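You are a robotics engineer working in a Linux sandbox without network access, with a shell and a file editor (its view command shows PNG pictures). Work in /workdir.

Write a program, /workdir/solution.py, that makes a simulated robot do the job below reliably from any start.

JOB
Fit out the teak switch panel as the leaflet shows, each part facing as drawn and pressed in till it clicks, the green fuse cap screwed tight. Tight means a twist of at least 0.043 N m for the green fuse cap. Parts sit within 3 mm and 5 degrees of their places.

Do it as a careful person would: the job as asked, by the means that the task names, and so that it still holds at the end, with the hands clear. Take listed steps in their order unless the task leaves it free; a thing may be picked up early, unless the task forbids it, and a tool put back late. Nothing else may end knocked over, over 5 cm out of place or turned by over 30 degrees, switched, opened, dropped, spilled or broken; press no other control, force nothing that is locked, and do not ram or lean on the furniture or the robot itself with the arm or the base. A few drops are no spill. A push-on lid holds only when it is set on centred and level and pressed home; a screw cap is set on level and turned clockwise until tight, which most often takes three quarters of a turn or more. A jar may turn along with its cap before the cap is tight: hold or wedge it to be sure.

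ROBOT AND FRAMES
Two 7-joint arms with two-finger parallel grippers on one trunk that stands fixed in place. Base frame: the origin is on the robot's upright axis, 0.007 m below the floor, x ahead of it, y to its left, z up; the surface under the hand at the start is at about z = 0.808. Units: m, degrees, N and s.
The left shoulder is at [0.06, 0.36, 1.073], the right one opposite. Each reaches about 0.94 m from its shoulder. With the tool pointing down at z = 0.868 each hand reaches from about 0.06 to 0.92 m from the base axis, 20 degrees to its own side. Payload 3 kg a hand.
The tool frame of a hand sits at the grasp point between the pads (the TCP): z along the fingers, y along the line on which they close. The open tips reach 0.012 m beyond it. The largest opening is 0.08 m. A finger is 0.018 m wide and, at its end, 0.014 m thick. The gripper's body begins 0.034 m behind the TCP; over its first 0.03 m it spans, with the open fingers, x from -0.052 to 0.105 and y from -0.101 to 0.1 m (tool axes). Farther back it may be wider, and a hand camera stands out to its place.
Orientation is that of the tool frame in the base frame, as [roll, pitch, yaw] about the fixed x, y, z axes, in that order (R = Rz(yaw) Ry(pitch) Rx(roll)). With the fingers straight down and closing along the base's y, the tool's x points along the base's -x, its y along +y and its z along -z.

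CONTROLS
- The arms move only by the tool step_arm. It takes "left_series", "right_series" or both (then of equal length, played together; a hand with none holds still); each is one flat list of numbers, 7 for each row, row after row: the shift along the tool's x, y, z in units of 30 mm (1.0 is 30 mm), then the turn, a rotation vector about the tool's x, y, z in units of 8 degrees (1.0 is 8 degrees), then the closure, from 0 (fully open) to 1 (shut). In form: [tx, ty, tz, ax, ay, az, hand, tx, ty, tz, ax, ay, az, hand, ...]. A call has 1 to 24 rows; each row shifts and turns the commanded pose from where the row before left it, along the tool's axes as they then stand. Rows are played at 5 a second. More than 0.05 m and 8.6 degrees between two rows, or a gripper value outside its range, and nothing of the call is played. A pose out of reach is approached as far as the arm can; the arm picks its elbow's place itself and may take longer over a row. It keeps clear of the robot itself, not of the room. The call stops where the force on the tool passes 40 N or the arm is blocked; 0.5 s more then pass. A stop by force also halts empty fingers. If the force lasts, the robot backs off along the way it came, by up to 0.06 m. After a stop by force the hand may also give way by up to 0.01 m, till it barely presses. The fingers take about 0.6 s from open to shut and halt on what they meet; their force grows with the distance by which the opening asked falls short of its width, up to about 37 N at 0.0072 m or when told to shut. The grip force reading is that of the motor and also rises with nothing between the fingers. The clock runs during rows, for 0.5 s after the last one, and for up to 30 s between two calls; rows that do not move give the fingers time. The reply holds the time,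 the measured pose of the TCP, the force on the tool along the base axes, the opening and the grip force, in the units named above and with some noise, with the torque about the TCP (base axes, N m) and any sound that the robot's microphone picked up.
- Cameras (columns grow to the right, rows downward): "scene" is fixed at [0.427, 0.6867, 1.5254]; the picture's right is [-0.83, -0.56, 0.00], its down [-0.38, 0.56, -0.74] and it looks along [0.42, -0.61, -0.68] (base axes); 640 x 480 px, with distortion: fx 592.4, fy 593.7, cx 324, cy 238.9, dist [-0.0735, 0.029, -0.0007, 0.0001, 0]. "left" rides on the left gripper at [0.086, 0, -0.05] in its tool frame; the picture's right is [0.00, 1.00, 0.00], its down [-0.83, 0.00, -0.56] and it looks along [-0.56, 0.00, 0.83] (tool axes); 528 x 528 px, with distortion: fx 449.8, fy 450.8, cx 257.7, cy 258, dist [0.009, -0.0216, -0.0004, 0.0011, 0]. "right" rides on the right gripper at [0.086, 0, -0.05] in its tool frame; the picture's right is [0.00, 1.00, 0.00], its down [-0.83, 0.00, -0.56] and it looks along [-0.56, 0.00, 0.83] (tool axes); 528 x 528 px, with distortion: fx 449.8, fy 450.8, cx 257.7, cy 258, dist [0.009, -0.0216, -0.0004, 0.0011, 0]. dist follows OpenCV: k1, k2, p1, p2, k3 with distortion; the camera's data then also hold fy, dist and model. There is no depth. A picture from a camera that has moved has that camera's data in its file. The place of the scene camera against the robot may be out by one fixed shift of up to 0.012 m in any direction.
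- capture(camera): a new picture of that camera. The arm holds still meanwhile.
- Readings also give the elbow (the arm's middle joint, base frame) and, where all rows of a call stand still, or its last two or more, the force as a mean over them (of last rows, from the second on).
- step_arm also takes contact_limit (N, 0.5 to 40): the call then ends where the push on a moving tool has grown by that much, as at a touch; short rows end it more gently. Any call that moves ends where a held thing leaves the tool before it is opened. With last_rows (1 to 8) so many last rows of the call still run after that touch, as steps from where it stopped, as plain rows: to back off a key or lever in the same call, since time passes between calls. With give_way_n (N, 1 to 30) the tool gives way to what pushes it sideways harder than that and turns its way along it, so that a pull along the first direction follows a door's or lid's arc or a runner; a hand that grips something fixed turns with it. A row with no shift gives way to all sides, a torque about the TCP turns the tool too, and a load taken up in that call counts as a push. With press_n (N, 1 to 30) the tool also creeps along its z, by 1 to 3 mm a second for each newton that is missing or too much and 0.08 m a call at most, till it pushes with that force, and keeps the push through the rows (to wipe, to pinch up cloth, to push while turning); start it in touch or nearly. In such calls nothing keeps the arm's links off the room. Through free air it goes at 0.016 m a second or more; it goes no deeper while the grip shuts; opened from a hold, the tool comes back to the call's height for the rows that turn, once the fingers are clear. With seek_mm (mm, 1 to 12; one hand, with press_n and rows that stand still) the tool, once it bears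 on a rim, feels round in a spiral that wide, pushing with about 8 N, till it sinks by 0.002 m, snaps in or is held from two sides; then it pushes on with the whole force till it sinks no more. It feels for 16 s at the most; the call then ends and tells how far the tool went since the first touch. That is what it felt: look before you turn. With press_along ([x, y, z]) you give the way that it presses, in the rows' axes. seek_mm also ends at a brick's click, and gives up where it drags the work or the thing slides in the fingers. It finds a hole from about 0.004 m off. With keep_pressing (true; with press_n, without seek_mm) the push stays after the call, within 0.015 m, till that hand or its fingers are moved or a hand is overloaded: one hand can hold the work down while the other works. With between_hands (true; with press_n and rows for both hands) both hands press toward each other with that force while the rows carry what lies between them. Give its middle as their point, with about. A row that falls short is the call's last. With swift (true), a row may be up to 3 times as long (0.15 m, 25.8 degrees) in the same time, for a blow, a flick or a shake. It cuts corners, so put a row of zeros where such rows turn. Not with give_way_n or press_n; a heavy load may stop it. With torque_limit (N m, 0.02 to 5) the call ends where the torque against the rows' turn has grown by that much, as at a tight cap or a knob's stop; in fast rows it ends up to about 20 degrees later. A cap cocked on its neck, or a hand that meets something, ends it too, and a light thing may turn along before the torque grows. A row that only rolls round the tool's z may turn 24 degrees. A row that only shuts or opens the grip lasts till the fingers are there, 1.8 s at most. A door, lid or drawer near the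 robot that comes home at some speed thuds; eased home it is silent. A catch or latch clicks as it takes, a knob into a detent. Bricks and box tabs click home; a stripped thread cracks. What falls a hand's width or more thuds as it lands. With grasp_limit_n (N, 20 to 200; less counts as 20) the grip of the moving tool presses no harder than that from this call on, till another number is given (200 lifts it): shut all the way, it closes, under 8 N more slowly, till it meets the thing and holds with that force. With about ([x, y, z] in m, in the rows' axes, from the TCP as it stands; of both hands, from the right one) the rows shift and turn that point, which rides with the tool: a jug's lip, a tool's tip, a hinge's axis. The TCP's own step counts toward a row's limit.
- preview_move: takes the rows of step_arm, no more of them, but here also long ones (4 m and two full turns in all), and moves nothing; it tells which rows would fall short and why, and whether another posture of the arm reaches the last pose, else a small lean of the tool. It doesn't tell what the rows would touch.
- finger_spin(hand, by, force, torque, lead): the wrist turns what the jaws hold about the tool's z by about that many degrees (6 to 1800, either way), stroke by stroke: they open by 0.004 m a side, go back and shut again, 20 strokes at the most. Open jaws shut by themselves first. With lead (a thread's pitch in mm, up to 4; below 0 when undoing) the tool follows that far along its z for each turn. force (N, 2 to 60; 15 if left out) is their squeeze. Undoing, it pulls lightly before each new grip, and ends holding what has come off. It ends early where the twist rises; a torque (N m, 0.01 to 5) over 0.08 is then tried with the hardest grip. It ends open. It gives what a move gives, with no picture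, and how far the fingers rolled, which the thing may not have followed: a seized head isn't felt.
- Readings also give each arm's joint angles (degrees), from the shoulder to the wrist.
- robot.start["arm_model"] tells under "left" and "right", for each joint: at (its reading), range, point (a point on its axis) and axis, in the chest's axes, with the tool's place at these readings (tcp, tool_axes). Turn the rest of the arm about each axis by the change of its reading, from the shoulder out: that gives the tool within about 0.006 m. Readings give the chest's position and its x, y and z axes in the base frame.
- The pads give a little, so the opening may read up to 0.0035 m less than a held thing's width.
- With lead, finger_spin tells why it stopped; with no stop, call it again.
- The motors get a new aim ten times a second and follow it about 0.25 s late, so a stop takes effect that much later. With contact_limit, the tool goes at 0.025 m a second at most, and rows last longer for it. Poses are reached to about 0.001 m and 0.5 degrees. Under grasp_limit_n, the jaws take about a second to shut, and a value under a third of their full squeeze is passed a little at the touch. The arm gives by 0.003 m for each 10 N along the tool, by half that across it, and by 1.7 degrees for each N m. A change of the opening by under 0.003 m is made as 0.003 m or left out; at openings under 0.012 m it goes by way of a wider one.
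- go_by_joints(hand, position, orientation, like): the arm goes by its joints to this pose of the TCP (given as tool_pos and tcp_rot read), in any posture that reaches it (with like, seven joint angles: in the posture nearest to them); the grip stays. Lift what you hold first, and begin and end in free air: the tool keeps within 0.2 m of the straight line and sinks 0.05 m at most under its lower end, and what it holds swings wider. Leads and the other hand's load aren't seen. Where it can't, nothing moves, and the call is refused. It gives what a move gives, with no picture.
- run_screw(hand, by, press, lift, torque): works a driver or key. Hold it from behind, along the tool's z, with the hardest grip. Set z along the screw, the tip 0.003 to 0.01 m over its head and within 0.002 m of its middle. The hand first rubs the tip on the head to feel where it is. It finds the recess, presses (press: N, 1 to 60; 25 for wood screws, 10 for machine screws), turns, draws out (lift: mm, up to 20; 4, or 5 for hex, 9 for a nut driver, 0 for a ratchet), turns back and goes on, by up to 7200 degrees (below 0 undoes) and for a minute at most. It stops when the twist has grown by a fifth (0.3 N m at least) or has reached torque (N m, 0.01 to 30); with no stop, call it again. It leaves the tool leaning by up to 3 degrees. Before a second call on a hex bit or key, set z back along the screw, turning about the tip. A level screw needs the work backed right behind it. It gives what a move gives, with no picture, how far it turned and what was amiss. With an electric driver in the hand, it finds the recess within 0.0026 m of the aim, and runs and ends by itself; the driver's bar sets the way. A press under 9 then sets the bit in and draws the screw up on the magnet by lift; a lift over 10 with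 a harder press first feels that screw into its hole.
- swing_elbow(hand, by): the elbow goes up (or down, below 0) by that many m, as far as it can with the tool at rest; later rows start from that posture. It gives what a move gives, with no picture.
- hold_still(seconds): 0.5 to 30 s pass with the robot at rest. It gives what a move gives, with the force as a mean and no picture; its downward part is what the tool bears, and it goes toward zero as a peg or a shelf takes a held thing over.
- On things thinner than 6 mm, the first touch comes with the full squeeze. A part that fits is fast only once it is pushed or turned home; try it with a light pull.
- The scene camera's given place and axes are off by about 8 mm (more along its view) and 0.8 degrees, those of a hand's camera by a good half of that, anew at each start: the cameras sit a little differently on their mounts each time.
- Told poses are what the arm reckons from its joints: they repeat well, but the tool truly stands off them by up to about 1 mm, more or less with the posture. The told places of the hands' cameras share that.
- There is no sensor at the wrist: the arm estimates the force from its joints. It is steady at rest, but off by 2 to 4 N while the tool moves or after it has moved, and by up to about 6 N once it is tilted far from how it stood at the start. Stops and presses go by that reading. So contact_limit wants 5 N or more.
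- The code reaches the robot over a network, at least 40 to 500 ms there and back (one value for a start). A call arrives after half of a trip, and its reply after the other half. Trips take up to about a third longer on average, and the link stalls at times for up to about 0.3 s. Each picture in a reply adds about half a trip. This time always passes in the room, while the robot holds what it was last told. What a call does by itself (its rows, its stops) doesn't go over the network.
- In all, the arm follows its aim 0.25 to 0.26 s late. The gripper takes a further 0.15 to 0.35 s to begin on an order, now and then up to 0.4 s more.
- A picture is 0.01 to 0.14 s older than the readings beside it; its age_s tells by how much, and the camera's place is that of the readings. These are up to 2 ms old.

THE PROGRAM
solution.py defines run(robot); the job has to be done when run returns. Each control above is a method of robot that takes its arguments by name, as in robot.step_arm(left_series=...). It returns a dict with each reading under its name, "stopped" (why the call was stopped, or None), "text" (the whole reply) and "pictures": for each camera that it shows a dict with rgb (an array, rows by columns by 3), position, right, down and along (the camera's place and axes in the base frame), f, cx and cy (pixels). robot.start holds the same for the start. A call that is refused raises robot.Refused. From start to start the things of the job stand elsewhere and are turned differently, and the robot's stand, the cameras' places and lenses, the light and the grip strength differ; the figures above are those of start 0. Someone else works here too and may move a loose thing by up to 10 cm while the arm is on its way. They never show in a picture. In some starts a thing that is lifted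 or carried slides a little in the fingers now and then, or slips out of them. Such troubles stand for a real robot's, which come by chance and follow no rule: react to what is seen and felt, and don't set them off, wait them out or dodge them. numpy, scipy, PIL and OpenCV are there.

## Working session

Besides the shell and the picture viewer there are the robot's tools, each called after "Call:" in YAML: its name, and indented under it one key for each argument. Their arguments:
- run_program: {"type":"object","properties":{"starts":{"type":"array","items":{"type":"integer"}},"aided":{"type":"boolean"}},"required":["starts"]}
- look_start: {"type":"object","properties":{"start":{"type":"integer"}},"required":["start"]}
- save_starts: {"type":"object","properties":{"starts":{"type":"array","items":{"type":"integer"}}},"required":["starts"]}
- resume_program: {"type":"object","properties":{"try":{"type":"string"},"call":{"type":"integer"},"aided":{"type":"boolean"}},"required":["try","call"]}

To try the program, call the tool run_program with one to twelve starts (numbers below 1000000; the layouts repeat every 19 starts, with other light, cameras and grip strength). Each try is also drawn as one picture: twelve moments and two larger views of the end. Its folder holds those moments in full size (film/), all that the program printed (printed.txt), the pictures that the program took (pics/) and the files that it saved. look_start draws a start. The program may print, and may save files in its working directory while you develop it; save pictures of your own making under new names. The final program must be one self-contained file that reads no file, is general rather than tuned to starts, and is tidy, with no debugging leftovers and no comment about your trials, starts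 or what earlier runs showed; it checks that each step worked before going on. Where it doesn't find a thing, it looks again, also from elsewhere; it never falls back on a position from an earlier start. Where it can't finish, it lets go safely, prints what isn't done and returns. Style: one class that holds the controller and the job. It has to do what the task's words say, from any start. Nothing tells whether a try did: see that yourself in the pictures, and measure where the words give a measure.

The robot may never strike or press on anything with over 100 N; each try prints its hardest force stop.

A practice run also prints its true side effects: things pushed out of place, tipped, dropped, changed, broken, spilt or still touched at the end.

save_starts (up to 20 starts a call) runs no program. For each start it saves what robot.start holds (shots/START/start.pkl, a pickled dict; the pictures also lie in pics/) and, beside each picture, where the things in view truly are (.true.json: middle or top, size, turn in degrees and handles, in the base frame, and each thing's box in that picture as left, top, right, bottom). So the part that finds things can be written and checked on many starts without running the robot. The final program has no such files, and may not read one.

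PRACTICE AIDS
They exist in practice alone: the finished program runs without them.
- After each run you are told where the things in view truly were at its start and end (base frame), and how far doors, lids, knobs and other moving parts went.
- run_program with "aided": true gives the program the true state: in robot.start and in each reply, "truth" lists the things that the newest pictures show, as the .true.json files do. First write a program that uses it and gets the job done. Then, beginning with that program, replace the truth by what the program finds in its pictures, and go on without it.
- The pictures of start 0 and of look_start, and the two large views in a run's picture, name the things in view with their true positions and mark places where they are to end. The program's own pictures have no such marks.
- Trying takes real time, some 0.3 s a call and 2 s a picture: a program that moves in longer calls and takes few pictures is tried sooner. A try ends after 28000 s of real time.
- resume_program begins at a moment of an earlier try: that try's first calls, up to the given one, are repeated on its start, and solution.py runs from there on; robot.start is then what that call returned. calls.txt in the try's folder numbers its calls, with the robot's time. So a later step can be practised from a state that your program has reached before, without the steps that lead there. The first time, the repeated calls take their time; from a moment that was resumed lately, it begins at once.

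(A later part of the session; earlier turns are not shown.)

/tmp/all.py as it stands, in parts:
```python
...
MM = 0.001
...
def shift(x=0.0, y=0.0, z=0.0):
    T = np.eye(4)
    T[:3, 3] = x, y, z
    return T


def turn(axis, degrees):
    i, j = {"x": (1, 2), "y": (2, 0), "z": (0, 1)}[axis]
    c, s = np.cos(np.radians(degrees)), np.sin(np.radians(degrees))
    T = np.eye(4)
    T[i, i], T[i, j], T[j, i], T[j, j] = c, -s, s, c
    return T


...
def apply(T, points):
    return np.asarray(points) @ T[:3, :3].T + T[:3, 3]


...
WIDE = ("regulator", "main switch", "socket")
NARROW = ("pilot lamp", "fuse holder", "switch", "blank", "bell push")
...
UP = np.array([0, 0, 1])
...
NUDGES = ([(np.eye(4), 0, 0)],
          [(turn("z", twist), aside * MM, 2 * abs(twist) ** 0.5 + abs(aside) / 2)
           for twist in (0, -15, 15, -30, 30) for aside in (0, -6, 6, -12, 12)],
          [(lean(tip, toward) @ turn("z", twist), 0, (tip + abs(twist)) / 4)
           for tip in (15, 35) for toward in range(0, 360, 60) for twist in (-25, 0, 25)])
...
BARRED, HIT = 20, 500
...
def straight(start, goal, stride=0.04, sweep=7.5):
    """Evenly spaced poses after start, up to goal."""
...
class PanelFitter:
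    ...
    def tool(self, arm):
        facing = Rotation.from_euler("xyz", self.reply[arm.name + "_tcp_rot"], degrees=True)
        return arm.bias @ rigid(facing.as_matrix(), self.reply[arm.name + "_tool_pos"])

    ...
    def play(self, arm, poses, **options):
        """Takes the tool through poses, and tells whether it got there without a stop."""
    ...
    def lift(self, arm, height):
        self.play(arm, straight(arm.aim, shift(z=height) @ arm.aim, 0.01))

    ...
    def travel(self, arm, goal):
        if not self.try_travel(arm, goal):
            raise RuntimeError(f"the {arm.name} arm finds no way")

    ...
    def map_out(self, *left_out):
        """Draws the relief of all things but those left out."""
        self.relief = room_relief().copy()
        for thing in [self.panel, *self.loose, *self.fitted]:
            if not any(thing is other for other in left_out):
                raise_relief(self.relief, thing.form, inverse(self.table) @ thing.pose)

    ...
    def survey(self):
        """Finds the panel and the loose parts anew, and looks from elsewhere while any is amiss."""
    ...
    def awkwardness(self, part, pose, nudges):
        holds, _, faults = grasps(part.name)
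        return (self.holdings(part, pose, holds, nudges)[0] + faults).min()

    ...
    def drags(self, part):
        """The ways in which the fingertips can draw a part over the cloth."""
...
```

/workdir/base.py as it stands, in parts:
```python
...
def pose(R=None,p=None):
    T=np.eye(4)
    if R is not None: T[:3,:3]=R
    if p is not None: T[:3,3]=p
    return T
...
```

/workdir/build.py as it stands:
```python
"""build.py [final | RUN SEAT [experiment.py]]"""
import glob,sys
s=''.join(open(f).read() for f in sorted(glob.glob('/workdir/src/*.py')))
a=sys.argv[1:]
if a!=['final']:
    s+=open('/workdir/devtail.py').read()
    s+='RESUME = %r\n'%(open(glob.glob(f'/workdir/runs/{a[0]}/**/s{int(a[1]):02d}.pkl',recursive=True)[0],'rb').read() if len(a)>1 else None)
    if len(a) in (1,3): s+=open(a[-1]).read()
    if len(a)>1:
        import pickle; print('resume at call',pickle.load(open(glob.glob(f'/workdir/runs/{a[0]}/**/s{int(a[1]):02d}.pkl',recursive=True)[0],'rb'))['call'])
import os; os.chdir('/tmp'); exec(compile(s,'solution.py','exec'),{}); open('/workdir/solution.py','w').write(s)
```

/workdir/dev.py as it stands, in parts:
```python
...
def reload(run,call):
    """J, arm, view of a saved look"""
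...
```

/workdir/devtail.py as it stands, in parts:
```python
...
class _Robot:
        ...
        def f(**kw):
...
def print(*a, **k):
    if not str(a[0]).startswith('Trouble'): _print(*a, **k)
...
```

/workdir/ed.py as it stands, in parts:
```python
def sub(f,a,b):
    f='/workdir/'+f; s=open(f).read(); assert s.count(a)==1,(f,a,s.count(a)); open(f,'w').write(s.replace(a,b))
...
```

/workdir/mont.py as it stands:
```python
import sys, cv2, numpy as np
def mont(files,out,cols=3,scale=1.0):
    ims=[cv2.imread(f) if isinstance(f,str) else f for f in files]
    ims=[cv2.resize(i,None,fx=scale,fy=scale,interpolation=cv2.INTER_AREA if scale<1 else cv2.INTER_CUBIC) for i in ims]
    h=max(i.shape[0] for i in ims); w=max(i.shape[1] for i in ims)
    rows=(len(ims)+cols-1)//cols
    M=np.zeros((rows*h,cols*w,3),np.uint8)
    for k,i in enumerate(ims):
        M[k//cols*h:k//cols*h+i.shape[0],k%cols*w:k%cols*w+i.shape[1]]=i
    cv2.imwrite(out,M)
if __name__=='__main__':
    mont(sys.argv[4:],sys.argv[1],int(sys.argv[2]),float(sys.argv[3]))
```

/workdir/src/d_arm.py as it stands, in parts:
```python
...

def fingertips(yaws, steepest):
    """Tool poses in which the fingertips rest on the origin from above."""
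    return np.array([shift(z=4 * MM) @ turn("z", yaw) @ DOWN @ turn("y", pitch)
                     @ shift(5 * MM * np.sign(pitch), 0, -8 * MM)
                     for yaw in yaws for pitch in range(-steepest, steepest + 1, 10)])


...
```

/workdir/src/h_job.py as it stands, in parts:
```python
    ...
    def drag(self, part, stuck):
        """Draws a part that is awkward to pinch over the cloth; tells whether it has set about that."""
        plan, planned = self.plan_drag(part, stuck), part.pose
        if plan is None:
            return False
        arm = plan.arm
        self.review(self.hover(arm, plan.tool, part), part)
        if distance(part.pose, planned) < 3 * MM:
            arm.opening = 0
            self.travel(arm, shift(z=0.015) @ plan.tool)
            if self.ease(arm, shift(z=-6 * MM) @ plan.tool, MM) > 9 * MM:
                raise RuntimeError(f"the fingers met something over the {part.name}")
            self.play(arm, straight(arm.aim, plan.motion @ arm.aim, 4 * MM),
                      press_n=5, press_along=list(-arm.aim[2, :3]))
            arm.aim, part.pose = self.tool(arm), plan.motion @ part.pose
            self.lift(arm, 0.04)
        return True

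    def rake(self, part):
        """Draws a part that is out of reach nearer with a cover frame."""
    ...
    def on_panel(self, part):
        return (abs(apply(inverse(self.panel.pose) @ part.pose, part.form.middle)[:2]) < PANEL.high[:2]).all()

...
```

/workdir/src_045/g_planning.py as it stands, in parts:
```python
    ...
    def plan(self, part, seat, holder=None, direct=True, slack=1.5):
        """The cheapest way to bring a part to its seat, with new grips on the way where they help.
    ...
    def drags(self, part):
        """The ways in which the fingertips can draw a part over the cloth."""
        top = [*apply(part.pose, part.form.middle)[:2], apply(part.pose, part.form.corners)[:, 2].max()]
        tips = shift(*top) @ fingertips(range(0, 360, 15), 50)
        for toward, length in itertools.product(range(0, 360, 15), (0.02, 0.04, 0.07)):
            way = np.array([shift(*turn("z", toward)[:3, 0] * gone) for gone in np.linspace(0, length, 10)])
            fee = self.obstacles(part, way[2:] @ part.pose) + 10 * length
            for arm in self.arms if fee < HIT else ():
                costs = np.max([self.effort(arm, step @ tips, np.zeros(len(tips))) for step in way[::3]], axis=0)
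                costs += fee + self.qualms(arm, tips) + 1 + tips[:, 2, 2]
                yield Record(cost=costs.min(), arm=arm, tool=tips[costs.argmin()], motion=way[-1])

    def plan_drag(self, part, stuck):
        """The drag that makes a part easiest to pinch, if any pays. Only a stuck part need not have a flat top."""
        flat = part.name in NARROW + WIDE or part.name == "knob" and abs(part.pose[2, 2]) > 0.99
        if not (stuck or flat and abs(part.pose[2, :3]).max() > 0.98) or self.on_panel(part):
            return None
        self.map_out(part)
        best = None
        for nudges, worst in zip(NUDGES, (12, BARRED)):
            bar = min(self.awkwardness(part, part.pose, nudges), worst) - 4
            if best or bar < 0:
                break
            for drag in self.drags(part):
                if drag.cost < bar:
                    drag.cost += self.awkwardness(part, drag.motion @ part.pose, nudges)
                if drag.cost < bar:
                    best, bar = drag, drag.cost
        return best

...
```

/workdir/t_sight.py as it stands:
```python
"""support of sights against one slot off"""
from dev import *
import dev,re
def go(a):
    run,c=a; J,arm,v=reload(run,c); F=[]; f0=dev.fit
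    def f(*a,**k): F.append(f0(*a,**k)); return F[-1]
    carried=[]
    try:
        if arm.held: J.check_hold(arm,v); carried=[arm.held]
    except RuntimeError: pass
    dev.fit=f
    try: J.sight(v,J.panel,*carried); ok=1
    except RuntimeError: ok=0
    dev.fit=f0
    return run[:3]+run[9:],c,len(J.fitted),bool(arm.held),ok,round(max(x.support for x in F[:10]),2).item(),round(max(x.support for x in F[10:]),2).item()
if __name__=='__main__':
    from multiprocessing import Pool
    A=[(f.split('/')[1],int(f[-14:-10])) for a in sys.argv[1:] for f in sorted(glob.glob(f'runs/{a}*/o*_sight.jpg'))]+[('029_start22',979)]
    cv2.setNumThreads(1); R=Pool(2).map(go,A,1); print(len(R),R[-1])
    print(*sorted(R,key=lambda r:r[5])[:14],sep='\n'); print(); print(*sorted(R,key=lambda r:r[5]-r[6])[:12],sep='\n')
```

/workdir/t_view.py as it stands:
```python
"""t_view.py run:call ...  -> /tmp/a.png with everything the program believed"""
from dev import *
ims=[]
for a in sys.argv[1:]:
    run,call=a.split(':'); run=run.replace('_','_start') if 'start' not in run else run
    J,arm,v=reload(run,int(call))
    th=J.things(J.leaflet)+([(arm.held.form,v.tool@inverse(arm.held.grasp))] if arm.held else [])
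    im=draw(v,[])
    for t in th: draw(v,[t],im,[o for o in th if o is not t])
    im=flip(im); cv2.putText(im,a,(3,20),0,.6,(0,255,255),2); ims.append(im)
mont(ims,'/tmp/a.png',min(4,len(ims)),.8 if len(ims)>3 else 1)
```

Call:
run_program:
  starts: [102,108]

```text
start 102: the program ran to its end; ended at 3177 s after 1602 calls; force stops 0; side effects: none; picture: runs/050_start102/film.png
truly, at the start (base frame, m): pilot lamp module middle [0.629, -0.25, 0.813], turned -93.0 degrees; fuse holder module middle [0.664, -0.328, 0.813], turned 5.0 degrees; white switch module middle [0.768, 0.24, 0.813], turned 68.0 degrees; white switch module middle [0.654, 0.225, 0.813], turned 102.0 degrees; white switch module middle [0.671, 0.288, 0.813], turned -14.0 degrees; white switch module middle [0.934, 0.233, 0.813], turned 137.0 degrees; fan regulator module middle [0.771, 0.077, 0.823], turned -96.0 degrees; red main switch module middle [0.821, -0.439, 0.82], turned 103.0 degrees; grey blank module middle [0.833, 0.236, 0.813], turned -95.0 degrees; white switch module middle [0.58, -0.174, 0.813], turned 86.0 degrees; socket module middle [0.734, -0.262, 0.819], turned -87.0 degrees; white switch module middle [0.585, -0.429, 0.82], turned -88.0 degrees; blue bell push module middle [0.661, 0.098, 0.813], turned -135.0 degrees; blue cover frame middle [0.903, 0.155, 0.807], turned -6.0 degrees; blue cover frame middle [0.848, -0.362, 0.807], turned -6.0 degrees; green fuse cap middle [0.6, -0.35, 0.811], turned 175.0 degrees
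truly, at the end (base frame, m): pilot lamp module middle [0.764, -0.012, 0.845], turned -96.0 degrees; fuse holder module middle [0.762, -0.035, 0.843], turned -96.0 degrees; white switch module middle [0.757, -0.08, 0.845], turned -96.0 degrees; white switch module middle [0.755, -0.103, 0.845], turned -96.0 degrees; white switch module middle [0.752, -0.126, 0.845], turned -96.0 degrees; white switch module middle [0.673, -0.071, 0.844], turned -96.0 degrees; fan regulator module middle [0.749, -0.16, 0.847], turned -96.0 degrees; red main switch module middle [0.679, -0.014, 0.844], turned -96.0 degrees; grey blank module middle [0.676, -0.048, 0.843], turned 84.0 degrees; white switch module middle [0.665, -0.14, 0.845], turned -96.0 degrees; socket module middle [0.669, -0.106, 0.843], turned -96.0 degrees; white switch module middle [0.76, -0.057, 0.845], turned -96.0 degrees; blue bell push module middle [0.663, -0.163, 0.844], turned 84.0 degrees; blue cover frame middle [0.672, -0.083, 0.853], turned -96.0 degrees; blue cover frame middle [0.756, -0.092, 0.853], turned 84.0 degrees; green fuse cap middle [0.762, -0.035, 0.864], turned -89.0 degrees
!! review #469 the main switch is no longer where it was
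!! carry #528 the main switch has left the fingers
!! pick #871 the cover frame has left the fingers
!! review #1008 the socket guard is no longer where it was
!! review #1066 the socket guard is no longer where it was
!! review #1120 the socket guard is no longer where it was
!! rake #1162 the socket guard cannot be taken hold of
!! rake #1204 the socket guard cannot be taken hold of
!! rake #1249 the socket guard cannot be taken hold of
!! review #1315 the socket guard is no longer where it was
!! carry #1475 the fuse cap does not go to its place in this grip
All parts have clicked home and the fuse cap is tight.
fitted 18 calls 1602 cpu 544

start 108: the program ran to its end; ended at 2373 s after 1027 calls; force stops 0; side effects: none; picture: runs/050_start108/film.png
truly, at the start (base frame, m): pilot lamp module middle [0.669, -0.265, 0.816], turned 63.0 degrees; fuse holder module middle [0.888, -0.47, 0.816], turned -54.0 degrees; white switch module middle [0.656, 0.058, 0.823], turned -97.0 degrees; white switch module middle [0.718, 0.211, 0.816], turned -130.0 degrees; white switch module middle [0.65, 0.144, 0.816], turned 59.0 degrees; white switch module middle [0.924, 0.218, 0.816], turned 116.0 degrees; fan regulator module middle [0.735, 0.113, 0.826], turned -104.0 degrees; red main switch module middle [0.783, -0.285, 0.823], turned -19.0 degrees; grey blank module middle [0.828, 0.231, 0.816], turned -148.0 degrees; white switch module middle [0.573, -0.301, 0.816], turned 173.0 degrees; socket module middle [0.699, -0.353, 0.822], turned -106.0 degrees; white switch module middle [0.622, -0.406, 0.816], turned 16.0 degrees; blue bell push module middle [0.801, 0.061, 0.816], turned 122.0 degrees; blue cover frame middle [0.891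, 0.146, 0.81], turned -6.0 degrees; blue cover frame middle [0.849, -0.378, 0.81], turned -6.0 degrees; green fuse cap middle [0.769, -0.377, 0.814], turned -23.0 degrees
truly, at the end (base frame, m): pilot lamp module middle [0.765, -0.027, 0.847], turned -96.0 degrees; fuse holder module middle [0.763, -0.05, 0.846], turned -96.0 degrees; white switch module middle [0.761, -0.073, 0.848], turned -96.0 degrees; white switch module middle [0.756, -0.119, 0.848], turned -96.0 degrees; white switch module middle [0.758, -0.096, 0.848], turned -96.0 degrees; white switch module middle [0.666, -0.156, 0.848], turned -96.0 degrees; fan regulator module middle [0.75, -0.176, 0.851], turned -96.0 degrees; red main switch module middle [0.679, -0.03, 0.848], turned -96.0 degrees; grey blank module middle [0.676, -0.064, 0.846], turned -96.0 degrees; white switch module middle [0.673, -0.087, 0.848], turned -96.0 degrees; socket module middle [0.67, -0.122, 0.846], turned -96.0 degrees; white switch module middle [0.753, -0.142, 0.848], turned -96.0 degrees; blue bell push module middle [0.664, -0.179, 0.848], turned -96.0 degrees; blue cover frame middle [0.672, -0.099, 0.856], turned -96.0 degrees; blue cover frame middle [0.757, -0.107, 0.856], turned -96.0 degrees; green fuse cap middle [0.763, -0.05, 0.866], turned 133.0 degrees
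All parts have clicked home and the fuse cap is tight.
fitted 18 calls 1027 cpu 395
```

```bash
cd /workdir; sed -n '/== seat 15/,/== seat 16/p' runs/050_start102/log.txt | grep -E 'pick|review|survey|!!|press_n|put' | cut -c1-170; sed -n '/== seat 17/,$p' runs/050_start102/log.txt | grep -E 'pick|hold|SLID|MISS|survey|!!|put|insert|short' | cut -c1-150; python t_view.py 050_102:1008 050_102:1066 050_102:1120 050_102:1315
```

```text
   review #996 socket guard [ 0.5 -0.4 -0.2 -0.2  1.1 -1.1] sup 0.50 col 0.81 
   #1002  r {'press_n': 5} [ 829.6 -406.5  819.2] F [0.5 3.1 2.2] op 0.0 
  pick #1003 right socket guard [ 151.1 -308.3   10.8] cost 25.0 w 32/41 10 > 8 [   9.9 -216.9   10.9] tcp [8.2 0.  0.3]
   !! review #1008 the socket guard is no longer where it was
 survey: missing {} socket g 196,-252,11 up-0.4 r1.87 #1051 cpu 343
   review #1056 socket guard [ 0.7 -0.7  0.2 -0.5  1.1 -0.6] sup 0.50 col 0.82 
   #1061  r {'press_n': 5} [ 845.2 -416.   819. ] F [-0.2  2.9  2.7] op 0.0 
  pick #1062 right socket guard [ 168.2 -316.7   11.1] cost 30.4 w 32/41 1 > 2 [   5.4 -218.1   10.9] tcp [-3.1  0.  -3.8]
   !! review #1066 the socket guard is no longer where it was
 survey: missing {} socket g 197,-250,11 up-0.4 r1.80 #1107 cpu 367
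   review #1111 socket guard [ 0.5 -0.7  0.1 -0.5  0.9 -1.2] sup 0.50 col 0.80 
   #1116  r {'press_n': 5} [ 845.6 -416.3  821.9] F [-0.5  0.6  0.8] op 0.0 
  pick #1117 right socket guard [ 169.3 -315.    10.8] cost 31.2 w 32/41 1 > 2 [   9.9 -216.9   10.9] tcp [ 3.1  0.  -3.8]
   !! review #1120 the socket guard is no longer where it was
 survey: missing {} socket g 201,-245,11 up-0.4 r1.93 #1162 cpu 390
  !! rake #1162 the socket guard cannot be taken hold of
 survey: missing {}  #1204 cpu 409
  !! rake #1204 the socket guard cannot be taken hold of
 survey: missing {}  #1249 cpu 427
  !! rake #1249 the socket guard cannot be taken hold of
 survey: missing {}  #1299 cpu 444
   review #1304 socket guard [-0.5 -1.3 -0.6 -0.1  1.7  0.1] sup 0.62 col 0.80 
   #1309  r {'press_n': 5} [ 814.5 -351.9  825. ] F [-0.4  0.1  0.2] op 0.0 
  pick #1310 right socket guard [ 130.8 -253.2   10.3] cost 23.3 w 21/44 21v > 48 [   9.4 -221.8    7.3] tcp [10.3  0.  12.2]
   !! review #1315 the socket guard is no longer where it was
 survey: missing {} socket g 182,-238,16 up-1.0 r1.78 #1357 cpu 466
   review #1361 socket guard [ 1.2 -0.1 -0.6  0.7 -0.3 -0.2] sup 0.61 col 0.83 
   #1365  r {'press_n': 5} [ 808.8 -380.8  833.8] F [-0.3  0.9  4.5] op 0.0 
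  pick #1366 right socket guard [ 126.7 -279.5   15. ] cost 27.3 w 32/41 40 > 28v [-63.7 313.9  10.9] tcp [-3.4  0.  -3.1]
   review #1371 socket guard [ 2.7 -1.5 -0.3 -0.   0.  -1.2] sup 0.70 col 0.92 
  pick #1371 right socket guard [ 129.5 -280.6   14.8] cost 23.8 w 32/41 40 > 28v [-63.7 313.9  10.9] tcp [-7.7  0.  -2.8]
   review #1374 socket guard [-0.1 -0.1 -0.2  0.   0.   0.1] sup 0.67 col 0.92 
   put #1386 [-63.7 313.9  10.9] up -0.4 28v
  pick #1389 left socket guard [-63.  314.1  11.3] cost 12.0 w 21/41 52v > 60 final tcp [10.9  0.  15. ]
   review #1394 socket guard [ 0.  -1.6  0.3  1.1  0.   0.2] sup 0.70 col 0.77 
  pick #1465 right fuse cap [ -81.5 -272.8    8.9] cost 13.2 w 18/27 39 > 40 [-48.7 298.2   9. ] tcp [0.  6.5 6.5]
   hold #1475 [-0.3  0.2 -0.4 -0.   0.  -0. ] sup 0.60 op 16.2 
  !! carry #1475 the fuse cap does not go to its place in this grip
 survey: missing {} fuse cap -8,255,9 up-0.0 r1.92 #1527 cpu 524
  pick #1527 left fuse cap [ -7.8 255.2   9.2] cost 10.1 w 18/27 10v > 10v [-48.7 298.2   9. ] tcp [0.  7.4 9.3]
   hold #1538 [-0.2  0.  -0.3 -0.  -0.   0. ] sup 0.69 op 16.5 
   hold #1541 [ 0.  0.  0. -0. -0.  0.] sup 0.76 op 16.5 
   put #1541 [-48.7 298.2   9. ] up 0.0 10v
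  pick #1544 left fuse cap [-48.6 297.8   9.2] cost 5.0 w 18/27 40v > 50 final tcp [ 0.   6.5 13.4]
   hold #1554 [-1.  -0.   0.5  0.   1.4 -0. ] sup 0.67 op 16.5 
   hold #1558 [ 0.   0.1 -0.  -0.  -0.  -0. ] sup 0.68 op 16.5 
   insert #1558 48
```

View /tmp/a.png

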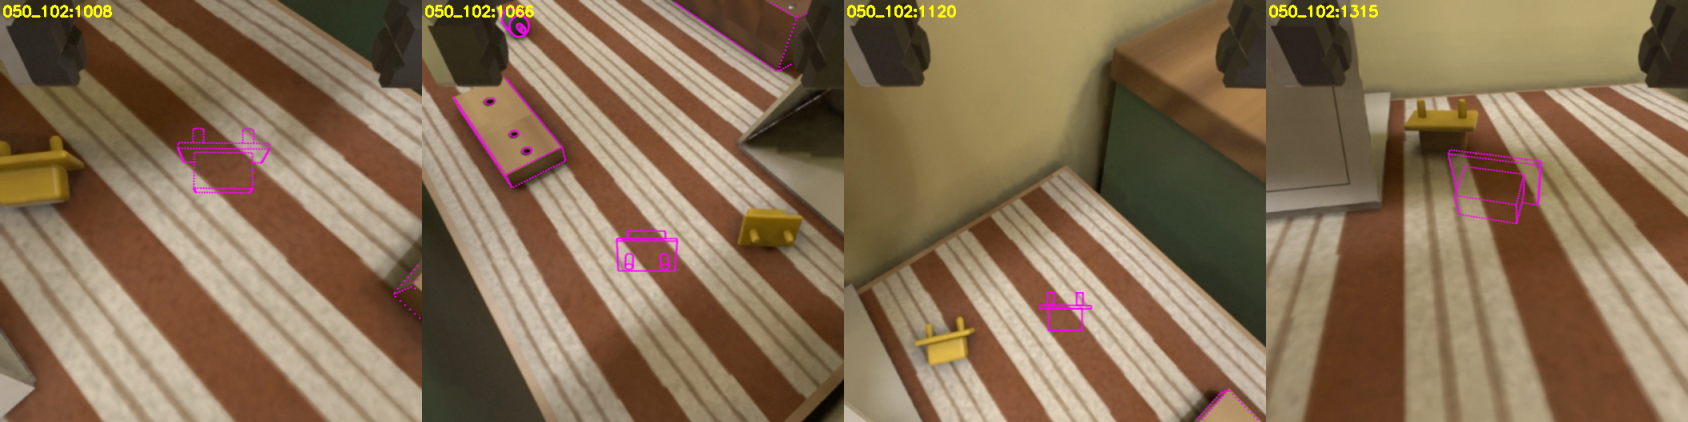

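```bash
cd /workdir && grep -E '#(99[7-9]|100[0-2]|105[7-9]|106[01]|111[2-6]|130[5-9]|136[2-5]) ' runs/050_start102/log.txt | grep -v swing | cut -c1-110; grep -h -A14 '== seat 15' runs/049_start104/log.txt runs/043_start64/log.txt runs/032_start45/log.txt | grep -E 'pick|press_n' | cut -c1-140;  grep -h -B3 "'press_n': 5" runs/0[345]*/log.txt | grep review | awk '{print $3,$4}' | sed 's/\[.*//' | sort | uniq -c
```

```text
   #1000  r CL [ 878.8 -358.2  839.5] F [-2.1  0.   1.9] op 0.0 TOUCH22
   #1002  r {'press_n': 5} [ 829.6 -406.5  819.2] F [0.5 3.1 2.2] op 0.0 
   #1059  r CL [ 879.6 -356.9  839.7] F [-2.   0.4  1.4] op 0.0 TOUCH22
   #1061  r {'press_n': 5} [ 845.2 -416.   819. ] F [-0.2  2.9  2.7] op 0.0 
   #1114  r CL [ 881.  -355.5  839.6] F [-1.3  1.2  1.4] op 0.0 TOUCH22
   #1116  r {'press_n': 5} [ 845.6 -416.3  821.9] F [-0.5  0.6  0.8] op 0.0 
   #1307  r CL [ 883.6 -351.5  838.9] F [-2.2  0.   3. ] op 0.0 TOUCH23
   #1309  r {'press_n': 5} [ 814.5 -351.9  825. ] F [-0.4  0.1  0.2] op 0.0 
   #1364  r CL [ 869.1 -344.7  835.1] F [-1.   0.   1.9] op 0.0 
   #1365  r {'press_n': 5} [ 808.8 -380.8  833.8] F [-0.3  0.9  4.5] op 0.0 
  pick #902 right socket guard [ 110.3 -333.6    7.8] cost 1.3 w 11/31 11 > 10 final tcp [-0.  -1.6 19.9]
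  pick #991 right socket guard [ 206.8 -262.2    8.2] cost 2.6 w 11/31 41 > 40 final tcp [ 0.   3.2 17.9]
  pick #1048 right socket guard [  42.9 -279.9   15. ] cost 9.4 w 11/31 11v > 39 [   9.8 -217.    14. ] tcp [ 0.   6.5 14.7]
  pick #836 right socket guard [ 206.5 -261.7    8.6] cost 2.6 w 11/31 41 > 40 final tcp [ 0.   3.2 17.9]
      3 bell push
      4 blank 
      7 fuse holder
      1 pilot lamp
      6 socket guard
     15 switch 
```

```bash
cd /workdir && cat > t_y.py <<'E'
from dev import *
run='050_start102'
for c0 in (990,1163):
    c=min(int(f[-8:-4]) for f in glob.glob(f'runs/{run}/v*.pkl') if int(f[-8:-4])>c0)
    J,arm,v=reload(run,c); part=next(p for p in J.loose if p.name=='socket guard'); J.map_out(part)
    print(c,[len(a.mishaps) for a in J.arms],'awk',[round(float(J.awkwardness(part,part.pose,n)),1) for n in NUDGES])
    D=sorted(J.drags(part),key=lambda d:d.cost); print(len(D))
    R=[(d.cost,J.awkwardness(part,d.motion@part.pose,NUDGES[0]),(J.table[:3,:3].T@d.motion[:3,3]/MM).round()[:2]) for d in D if d.cost<HIT]
    for r in sorted(R,key=lambda r:r[0]+r[1])[:5]: print('  %.1f %.1f'%r[:2],r[2])
E
python t_y.py; grep -A5 'pick #1465' runs/050_start102/log.txt >/dev/null; sed -n '/hold #1475/,/!! carry #1475/p' runs/050_start102/log.txt | cut -c1-200; cat t_stuck.py | head -30
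```

```text
996 [0, 0] awk [inf, inf, inf]
104
  1.3 5.0 [-44. -54.]
  2.8 4.7 [-28. -64.]
  0.8 inf [-20.   3.]
  0.8 inf [-20.  -2.]
  0.8 inf [-19.  -7.]
1168 [3, 1] awk [inf, inf, inf]
92
  2.4 inf [-20.   3.]
  2.4 inf [-20.  -2.]
  2.4 inf [-19.  -7.]
  2.4 inf [-16. -12.]
  2.4 inf [-13. -16.]
   hold #1475 [-0.3  0.2 -0.4 -0.   0.  -0. ] sup 0.60 op 16.2 
  !! carry #1475 the fuse cap does not go to its place in this grip
from dev import *
import t_sight
print(t_sight.go(('032_start42',447)))
for run,c in (('031_start34',1299),):
    J,arm,v=reload(run,c); seat=SEATS[len(J.fitted)]
    for a in J.arms: a.mishaps=[]
    p=[p for p in J.loose if p.name==seat.name][0]; print((inverse(J.table)@p.pose).round(3))
    t=time.time(); plan=J.choose(seat); print(plan.cost,time.time()-t)
    J.map_out(p)
    D=sorted(J.drags(p),key=lambda d:d.cost); print([(round(d.cost,1),(d.motion[:2,3]*1000).round()) for d in D[:6]])
    d=J.plan_drag(p,True); print(d and (d.cost,d.motion[:3,3],d.arm.name,between(d.tool[:3,2],-UP)),time.time()-t)
```

```bash
cd /workdir && cp -r src src_050 && python - <<'E'
from ed import *
sub('src/g_planning.py','''        """The ways in which the fingertips can draw a part over the cloth."""
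        top = [*apply(part.pose, part.form.middle)[:2], apply(part.pose, part.form.corners)[:, 2].max()]
        tips = shift(*top) @ fingertips(range(0, 360, 15), 50)
        for toward, length in itertools.product(range(0, 360, 15), (0.02, 0.04, 0.07)):
            way = np.array([shift(*turn("z", toward)[:3, 0] * gone) for gone in np.linspace(0, length, 10)])
''','''        """The ways in which the fingertips can draw a part over the cloth: by a flat top, or else from behind."""
        middle, corners = apply(part.pose, part.form.middle), apply(part.pose, part.form.corners)
        tips = shift(*middle[:2], corners[:, 2].max()) @ fingertips(range(0, 360, 15), 50)
        lengths = (0.02, 0.04, 0.07) if flat_topped(part) else (0.05, 0.08, 0.11)
        for toward, length in itertools.product(range(0, 360, 15), lengths):
            onward = turn("z", toward)[:3, 0]
            if not flat_topped(part):
                behind = middle + (((corners - middle) @ onward).min() - 0.018) * onward
                tips = shift(*behind[:2], self.table[2, 3]) @ fingertips(toward + np.r_[-30:31:15, 150:211:15], 30)
            way = np.array([shift(*onward * gone) for gone in np.linspace(0, length, 10)])
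''')
sub('src/g_planning.py','''        flat = part.name in NARROW + WIDE or part.name == "knob" and abs(part.pose[2, 2]) > 0.99
        if not (stuck or flat and abs(part.pose[2, :3]).max() > 0.98) or self.on_panel(part):
''','''        if not (stuck or flat_topped(part)) or self.on_panel(part):
''')
sub('src/d_arm.py','''def fingertips(yaws, steepest):''','''def flat_topped(part):
    if part.name == "knob":
        return abs(part.pose[2, 2]) > 0.99
    return part.name in NARROW + WIDE and abs(part.pose[2, :3]).max() > 0.98


def fingertips(yaws, steepest):''')
sub('src/h_job.py','''            arm.aim, part.pose = self.tool(arm), plan.motion @ part.pose
            self.lift(arm, 0.04)
''','''            arm.aim, part.pose = self.tool(arm), plan.motion @ part.pose
            self.lift(arm, 0.04)
            if not flat_topped(part):
                self.survey()
''')
E
python t_y.py; sed -i '/t_sight/d' t_stuck.py; python t_stuck.py; python build.py 050_start102 15
```

```text
996 [0, 0] awk [inf, inf, inf]
70
1168 [3, 1] awk [inf, inf, inf]
66
[[ 0.152  0.899 -0.411  0.105]
 [ 0.289 -0.438 -0.851 -0.142]
 [-0.945  0.011 -0.327  0.01 ]
 [ 0.     0.     0.     1.   ]]
inf 5.652124881744385
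[(np.float64(inf), array([-50.,   0.])), (np.float64(inf), array([-50.,   0.])), (np.float64(inf), array([-80.,   0.])), (np.float64(inf), array([-80.,   0.])), (np.float64(inf), array([-110.,    0.])), (np.float64(inf), array([-110.,    0.]))]
None 6.74161958694458
resume at call 991
```

```bash
cd /workdir && python - <<'E'
from ed import *
sub('src/g_planning.py','''                behind = middle + (((corners - middle) @ onward).min() - 0.018) * onward
                tips = shift(*behind[:2], self.table[2, 3]) @ fingertips(toward + np.r_[-30:31:15, 150:211:15], 30)
''','''                x, y, _ = middle + (((corners - middle) @ onward).min() - 0.018) * onward
                tips = shift(x, y, self.table[2, 3] + 5 * MM) @ fingertips(toward + np.r_[-30:31:15, 150:211:15], 30)
''')
E
python t_y.py; python t_stuck.py
```

```text
996 [0, 0] awk [inf, inf, inf]
70
1168 [3, 1] awk [inf, inf, inf]
66
[[ 0.152  0.899 -0.411  0.105]
 [ 0.289 -0.438 -0.851 -0.142]
 [-0.945  0.011 -0.327  0.01 ]
 [ 0.     0.     0.     1.   ]]
inf 5.645775079727173
[(np.float64(inf), array([-50.,   0.])), (np.float64(inf), array([-50.,   0.])), (np.float64(inf), array([-80.,   0.])), (np.float64(inf), array([-80.,   0.])), (np.float64(inf), array([-110.,    0.])), (np.float64(inf), array([-110.,    0.]))]
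None 6.788889169692993
```

```bash
cd /workdir && cp src_050/g_planning.py src/ && python - <<'E'
from ed import *
sub('src/g_planning.py','''        """The ways in which the fingertips can draw a part over the cloth."""
        top = [*apply(part.pose, part.form.middle)[:2], apply(part.pose, part.form.corners)[:, 2].max()]
        tips = shift(*top) @ fingertips(range(0, 360, 15), 50)
        for toward, length in itertools.product(range(0, 360, 15), (0.02, 0.04, 0.07)):
            way = np.array([shift(*turn("z", toward)[:3, 0] * gone) for gone in np.linspace(0, length, 10)])
''','''        """The ways in which the fingertips can draw a part over the cloth: by a flat top, or else behind its crest."""
        top = [*apply(part.pose, part.form.middle)[:2], apply(part.pose, part.form.corners)[:, 2].max()]
        on_top = shift(*top) @ fingertips(range(0, 360, 15), 50)
        for toward, length in itertools.product(range(0, 360, 15), (0.02, 0.04, 0.07, 0.1)):
            onward = turn("z", toward)[:3, 0]
            tips = on_top if flat_topped(part) else shift(*-7 * MM * onward) @ on_top
            way = np.array([shift(*onward * gone) for gone in np.linspace(0, length, 10)])
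''')
sub('src/g_planning.py','''        flat = part.name in NARROW + WIDE or part.name == "knob" and abs(part.pose[2, 2]) > 0.99
        if not (stuck or flat and abs(part.pose[2, :3]).max() > 0.98) or self.on_panel(part):
''','''        if not (stuck or flat_topped(part)) or self.on_panel(part):
''')
E
python t_y.py; python t_stuck.py | tail -1; python build.py 050_start102 15; cat x_drag.py
```

```text
996 [0, 0] awk [inf, inf, inf]
122
  2.8 4.7 [-28. -64.]
  1.9 7.2 [-93. -36.]
  2.8 6.6 [-11. -69.]
  1.9 9.8 [-99. -10.]
  1.9 9.8 [-99.  16.]
1168 [3, 1] awk [inf, inf, inf]
110
  3.4 4.7 [-99. -10.]
  4.4 4.8 [-99.  16.]
  2.4 inf [  2. -20.]
  2.6 inf [-20.  -2.]
  2.6 inf [  4. -40.]
(np.float64(5.688890469195247), array([-0.018, -0.068,  0.   ]), 'right', np.float64(10.000000000000012)) 6.8234734535217285
resume at call 991
def experiment(J):
    arm=J.arms[0]
    for name,force in (('fuse holder',6),('fuse holder',3),('fuse cap',5)):
        part=[p for p in J.loose if p.name==name][0]
        top=apply(part.pose,part.form.middle); top[2]=apply(part.pose,part.form.corners)[:,2].max()-MM
        h=heading(top-arm.shoulder)
        tips=np.array([shift(*top)@shift(z=4*MM)@turn('z',h+yaw)@DOWN@turn('y',pitch)@shift(5*MM*np.sign(pitch),0,-8*MM) for yaw in range(0,360,10) for pitch in range(-60,61,5)])
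        J.map_out(part); c=J.effort(arm,tips,np.zeros(len(tips)))+1+tips[:,2,2]; tool=tips[c.argmin()]; log('drag',c.min(),_tl(tool),_mm(J,part.pose))
        J.review(J.hover(arm,tool,part),part)
        arm.opening=0; J.travel(arm,shift(z=.015)@tool); J.ease(arm,shift(z=-.006)@tool,MM); J.look(arm)
        way=-.06*unit((top-arm.shoulder)*[1,1,0])
        J.play(arm,straight(arm.aim,shift(*way)@arm.aim,4*MM),press_n=force,press_along=list(-arm.aim[2,:3])); arm.aim=J.tool(arm); J.look(arm)
        J.lift(arm,.04); J.look(arm); part.pose=shift(*way)@part.pose; log(_err(part))
        t=[t for t in _S.truth if name.split()[-1] in t['name']][0]; log(t); part.pose=shift(*(t['centre']-apply(part.pose,part.form.middle)))@part.pose
```

Call:
resume_program:
  try: "050_start102"
  call: 991

```text
start 102: the program ran to its end; ended at 2974 s after 514 calls; force stops 0; side effects: none; picture: runs/051_start102/film.png
truly, at the start (base frame, m): pilot lamp module middle [0.629, -0.25, 0.813], turned -93.0 degrees; fuse holder module middle [0.664, -0.328, 0.813], turned 5.0 degrees; white switch module middle [0.768, 0.24, 0.813], turned 68.0 degrees; white switch module middle [0.654, 0.225, 0.813], turned 102.0 degrees; white switch module middle [0.671, 0.288, 0.813], turned -14.0 degrees; white switch module middle [0.934, 0.233, 0.813], turned 137.0 degrees; fan regulator module middle [0.771, 0.077, 0.823], turned -96.0 degrees; red main switch module middle [0.821, -0.439, 0.82], turned 103.0 degrees; grey blank module middle [0.833, 0.236, 0.813], turned -95.0 degrees; white switch module middle [0.58, -0.174, 0.813], turned 86.0 degrees; socket module middle [0.734, -0.262, 0.819], turned -87.0 degrees; white switch module middle [0.585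, -0.429, 0.82], turned -88.0 degrees; blue bell push module middle [0.661, 0.098, 0.813], turned -135.0 degrees; blue cover frame middle [0.903, 0.155, 0.807], turned -6.0 degrees; blue cover frame middle [0.848, -0.362, 0.807], turned -6.0 degrees; green fuse cap middle [0.6, -0.35, 0.811], turned 175.0 degrees
truly, at the end (base frame, m): pilot lamp module middle [0.765, -0.012, 0.845], turned -96.0 degrees; fuse holder module middle [0.762, -0.035, 0.843], turned -96.0 degrees; white switch module middle [0.757, -0.081, 0.845], turned -96.0 degrees; white switch module middle [0.755, -0.104, 0.845], turned -96.0 degrees; white switch module middle [0.753, -0.127, 0.845], turned -96.0 degrees; white switch module middle [0.674, -0.072, 0.844], turned -96.0 degrees; fan regulator module middle [0.749, -0.161, 0.847], turned -96.0 degrees; red main switch module middle [0.679, -0.015, 0.844], turned -96.0 degrees; grey blank module middle [0.676, -0.049, 0.843], turned 84.0 degrees; white switch module middle [0.666, -0.14, 0.845], turned -96.0 degrees; socket module middle [0.67, -0.106, 0.843], turned -96.0 degrees; white switch module middle [0.76, -0.058, 0.845], turned -96.0 degrees; blue bell push module middle [0.664, -0.163, 0.844], turned 84.0 degrees; blue cover frame middle [0.672, -0.083, 0.853], turned -96.0 degrees; blue cover frame middle [0.757, -0.092, 0.853], turned 84.0 degrees; green fuse cap middle [0.762, -0.035, 0.864], turned -56.0 degrees
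All parts have clicked home and the fuse cap is tight.
fitted 18 calls 1505 cpu 149
```

```bash
cd /workdir; grep -E '== seat|pick #|survey|!!|press_n|put #|CL.*op 0.0' runs/051_start102/log.txt | cut -c1-150
```

```text
== seat 15 socket guard #991 cpu 1
   #1000  r CL [ 882.6 -352.   839.5] F [-1.5  1.   1.5] op 0.0 TOUCH22
   #1002  r {'press_n': 5} [ 846.6 -413.   822.5] F [-1.5  0.8  0.5] op 0.0 
   survey: missing {} socket g 193,-252,11 up-0.4 r1.90 #1044 cpu 16
   #1051  r CL [ 882.9 -354.6  838.9] F [-2.2 -0.3  2.8] op 0.0 TOUCH22
   #1053  r {'press_n': 5} [ 789.6 -379.8  818.9] F [-0.6  1.1  1.1] op 0.0 
   #1054  r {'press_n': 5} [ 786.  -380.6  818.5] F [0.9 1.7 2.8] op 0.0 
   survey: missing {} block -29,-345,14 up1.0 r1.84; socket g 200,-257,11 up-0.4 r1.85 #1097 cpu 29
   #1104  r CL [ 889.8 -361.6  838.9] F [-1.8  0.3  2. ] op 0.0 TOUCH23
   #1106  r {'press_n': 5} [ 798.1 -385.8  818.7] F [1.4 2.5 3.8] op 0.0 
   #1107  r {'press_n': 5} [ 794.2 -387.4  818.6] F [2.9 2.8 5.1] op 0.0 
   survey: missing {} socket g 198,-258,11 up-0.4 r1.91 #1149 cpu 42
   #1156  r CL [ 887.1 -362.6  839.1] F [-2.7  0.6  3.7] op 0.0 TOUCH22
   #1158  r {'press_n': 5} [ 819.5 -381.1  827. ] F [-0.8  1.4  1.8] op 0.0 
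   survey: missing {} socket g 193,-262,11 up-0.4 r1.87 #1204 cpu 55
   #1211  r CL [ 881.2 -363.1  839.5] F [-1.3  0.2  2.2] op 0.0 TOUCH23
   #1213  r {'press_n': 5} [ 821.5 -398.1  827. ] F [1.6 1.8 2. ] op 0.0 
   survey: missing {} socket g 192,-263,11 up-0.4 r1.87 #1257 cpu 69
   #1264  r CL [ 880.9 -367.5  838.9] F [-1.  -0.3  2.1] op 0.0 TOUCH23
   #1266  r {'press_n': 5} [ 813.2 -386.8  823.4] F [-0.3  0.8  0.9] op 0.0 
   survey: missing {} socket g 185,-265,11 up-0.4 r1.96 #1308 cpu 83
  pick #1308 right socket guard [ 184.8 -264.8   10.8] cost 40.5 w 32/43 18v > 8v [  12.6 -219.9   10.9] tcp [-12.5   0.   -2.2]
   put #1322 [ -51.4 -195.8   10.9] up -0.4 17
  pick #1325 left socket guard [ -49.9 -195.5   10.7] cost 12.6 w 21/41 57v > 55 final tcp [10.5  0.  16.1]
  pick #1332 left socket guard [ -46.6 -194.1   10.5] cost 12.5 w 21/41 56v > 55 final tcp [10.5  0.  16.1]
  #1361  l CL [ 663.4 -104.9  887.3] F [-1.  -1.4  1.8] op 0.0 TOUCH11
== seat 16 knob #1367 cpu 103
  pick #1367 right knob [-82.2 243.9   0.1] cost 2.3 w 26/35 4 > 0 final tcp [ 0.   0.  15.8]
  #1400  r CL [ 748.4 -160.3  889.3] F [ 0.1 -2.8  1.1] op 0.0 TOUCH10
== seat 17 fuse cap #1406 cpu 109
  pick #1406 right fuse cap [ -81.4 -272.6    9. ] cost 12.1 w 18/27 9 > 10 [ -70.7 -280.3    9. ] tcp [0.  7.4 6.7]
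   put #1419 [ -70.7 -280.3    9. ] up 0.0 10
  pick #1422 left fuse cap [ -70.9 -280.     8.8] cost 7.0 w 18/27 40v > 50 final tcp [ 0.   6.5 15.4]
  pick #1429 left fuse cap [ -68.7 -274.8    8.4] cost 7.0 w 18/27 39v > 50 final tcp [ 0.   6.5 13.4]
   put #1444 [-48.7 298.2   9. ] up 0.0 40v
  pick #1447 left fuse cap [-48.  299.5   9.8] cost 4.5 w 18/27 50v > 40 final tcp [ 0.   5.2 14.2]
```

```bash
cd /workdir && python - <<'E'
from ed import *
sub('src/g_planning.py','''        top = [*apply(part.pose, part.form.middle)[:2], apply(part.pose, part.form.corners)[:, 2].max()]
        on_top = shift(*top) @ fingertips(range(0, 360, 15), 50)
''','''        corners = apply(part.pose, part.form.corners)
        top = [*apply(part.pose, part.form.middle)[:2], corners[:, 2].max()]
        crest = corners[corners[:, 2] > top[2] - 8 * MM] - top
        on_top = shift(*top) @ fingertips(range(0, 360, 15), 50)
''')
sub('src/g_planning.py','''            tips = on_top if flat_topped(part) else shift(*-7 * MM * onward) @ on_top
''','''            behind = ((crest @ onward).min() - 0.016) * onward - 0.01 * UP
            tips = on_top if flat_topped(part) else shift(*behind) @ on_top
''')
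sub('src/h_job.py','''            self.play(arm, straight(arm.aim, plan.motion @ arm.aim, 4 * MM),
                      press_n=5, press_along=list(-arm.aim[2, :3]))
''','''            pressing = {"press_n": 5, "press_along": list(-arm.aim[2, :3])}
            self.play(arm, straight(arm.aim, plan.motion @ arm.aim, 4 * MM),
                      **(pressing if flat_topped(part) else {"contact_limit": 8}))
''')
sub('src/h_job.py','self.travel(arm, shift(z=0.015) @ plan.tool)','self.travel(arm, shift(z=0.022) @ plan.tool)')
E
python t_y.py; python t_stuck.py | tail -1; python build.py 050_start102 15
```

```text
996 [0, 0] awk [inf, inf, inf]
122
  0.8 inf [16. 12.]
  0.8 inf [13. 16.]
  0.8 inf [20.  2.]
  0.8 inf [19.  7.]
  0.8 inf [20. -3.]
1168 [3, 1] awk [inf, inf, inf]
110
  1.1 inf [19.  7.]
  1.8 inf [16. 12.]
  2.6 inf [20.  2.]
  3.8 inf [13. 16.]
None 7.079014539718628
resume at call 991
```

```bash
cd /workdir && cp src_050/*.py src/ && diff -r src src_045; python build.py final && python lint.py | grep -v '^\[' ; awk 'length>120' solution.py | wc -l; cp solution.py final_c.py; python build.py
```

```text
diff -r src/e_control.py src_045/e_control.py
20c20
<                      bias=np.eye(4), opening=OPEN, held=None, creams=[(5.1, 0.07, -0.17)], mishaps=[])
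---
>                      opening=OPEN, held=None, creams=[(5.1, 0.07, -0.17)], mishaps=[])
29c29
<         return arm.bias @ rigid(facing.as_matrix(), self.reply[arm.name + "_tool_pos"])
---
>         return rigid(facing.as_matrix(), self.reply[arm.name + "_tool_pos"])
diff -r src/f_looking.py src_045/f_looking.py
10c10
<         tool = arm.bias @ camera_pose(picture) @ inverse(arm.told_mount)
---
>         tool = camera_pose(picture) @ inverse(arm.told_mount)
60a61
>         motion = self.panel.pose @ shift(*gone[:2, 3]) @ turn("z", heading(gone[:, 0])) @ inverse(self.panel.pose)
62,64c63,64
<             self.panel.pose = self.panel.pose @ shift(*gone[:2, 3]) @ turn("z", heading(gone[:, 0]))
<             for part, seat in zip(self.fitted, SEATS):
<                 part.pose = self.panel.pose @ seat.place
---
>             for thing in [self.panel, *self.fitted]:
>                 thing.pose = motion @ thing.pose
diff -r src/h_job.py src_045/h_job.py
324d323
<         """Calibrates the hand cameras, and has both arms agree on where the panel stands."""
328,330d326
<         for arm, pose in zip(self.arms, poses):
<             arm.bias = shift(*self.panel.pose[:3, 3] - pose[:3, 3])
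<             arm.aim = arm.bias @ arm.aim
blank? 259 1 # The leaflet: the two rows from left to right, th
blank 530 0     def poses(v):
blank 620 0     def layer(level):
blank 633 0     def plan(paint, level):
blank 940 0     def gap(points):
0
```

Call:
run_program:
  starts: [109,110,111,112,113,114,115,116,117,118,119,120]

```text
start 109: the simulator could not run this start; take another

start 110: the simulator could not run this start; take another

start 111: the simulator could not run this start; take another

start 112: the simulator could not run this start; take another

start 113: the simulator could not run this start; take another

start 114: the simulator could not run this start; take another

start 115: the simulator could not run this start; take another

start 116: the simulator could not run this start; take another

start 117: the simulator could not run this start; take another

start 118: the simulator could not run this start; take another

start 119: the simulator could not run this start; take another

start 120: the simulator could not run this start; take another
```

```bash
cd /workdir; ls -d runs/05*; df -h /workdir /tmp | cat; du -sh runs; free -m | head -2; ps aux --sort=-%cpu | head -4 | cut -c1-150; python build.py final && cmp solution.py final_c.py && echo same
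```

```text
runs/050_start102
runs/050_start108
runs/051_start102
runs/052_start109
runs/052_start110
runs/052_start111
runs/052_start112
runs/052_start113
runs/052_start114
runs/052_start115
runs/052_start116
runs/052_start117
runs/052_start118
runs/052_start119
runs/052_start120
Filesystem      Size  Used Avail Use% Mounted on
/dev/vda        252G   15G   67G  18% /
/dev/vda        252G   15G   67G  18% /
13G	runs
               total        used        free      shared  buff/cache   available
Mem:            3984         371        3611          13         252        3613
USER       PID %CPU %MEM    VSZ   RSS TTY      STAT START   TIME COMMAND
root         1  0.4  0.3  67404 14604 ?        S<Ll Jan03   6:55 /process_api --firecracker-init --addr 0.0.0.0:2024 --max-ws-buffer-size 32768 --bloc
root     15156  0.4  0.0      0     0 ?        I    20:09   0:27 [kdamond.0]
same
```

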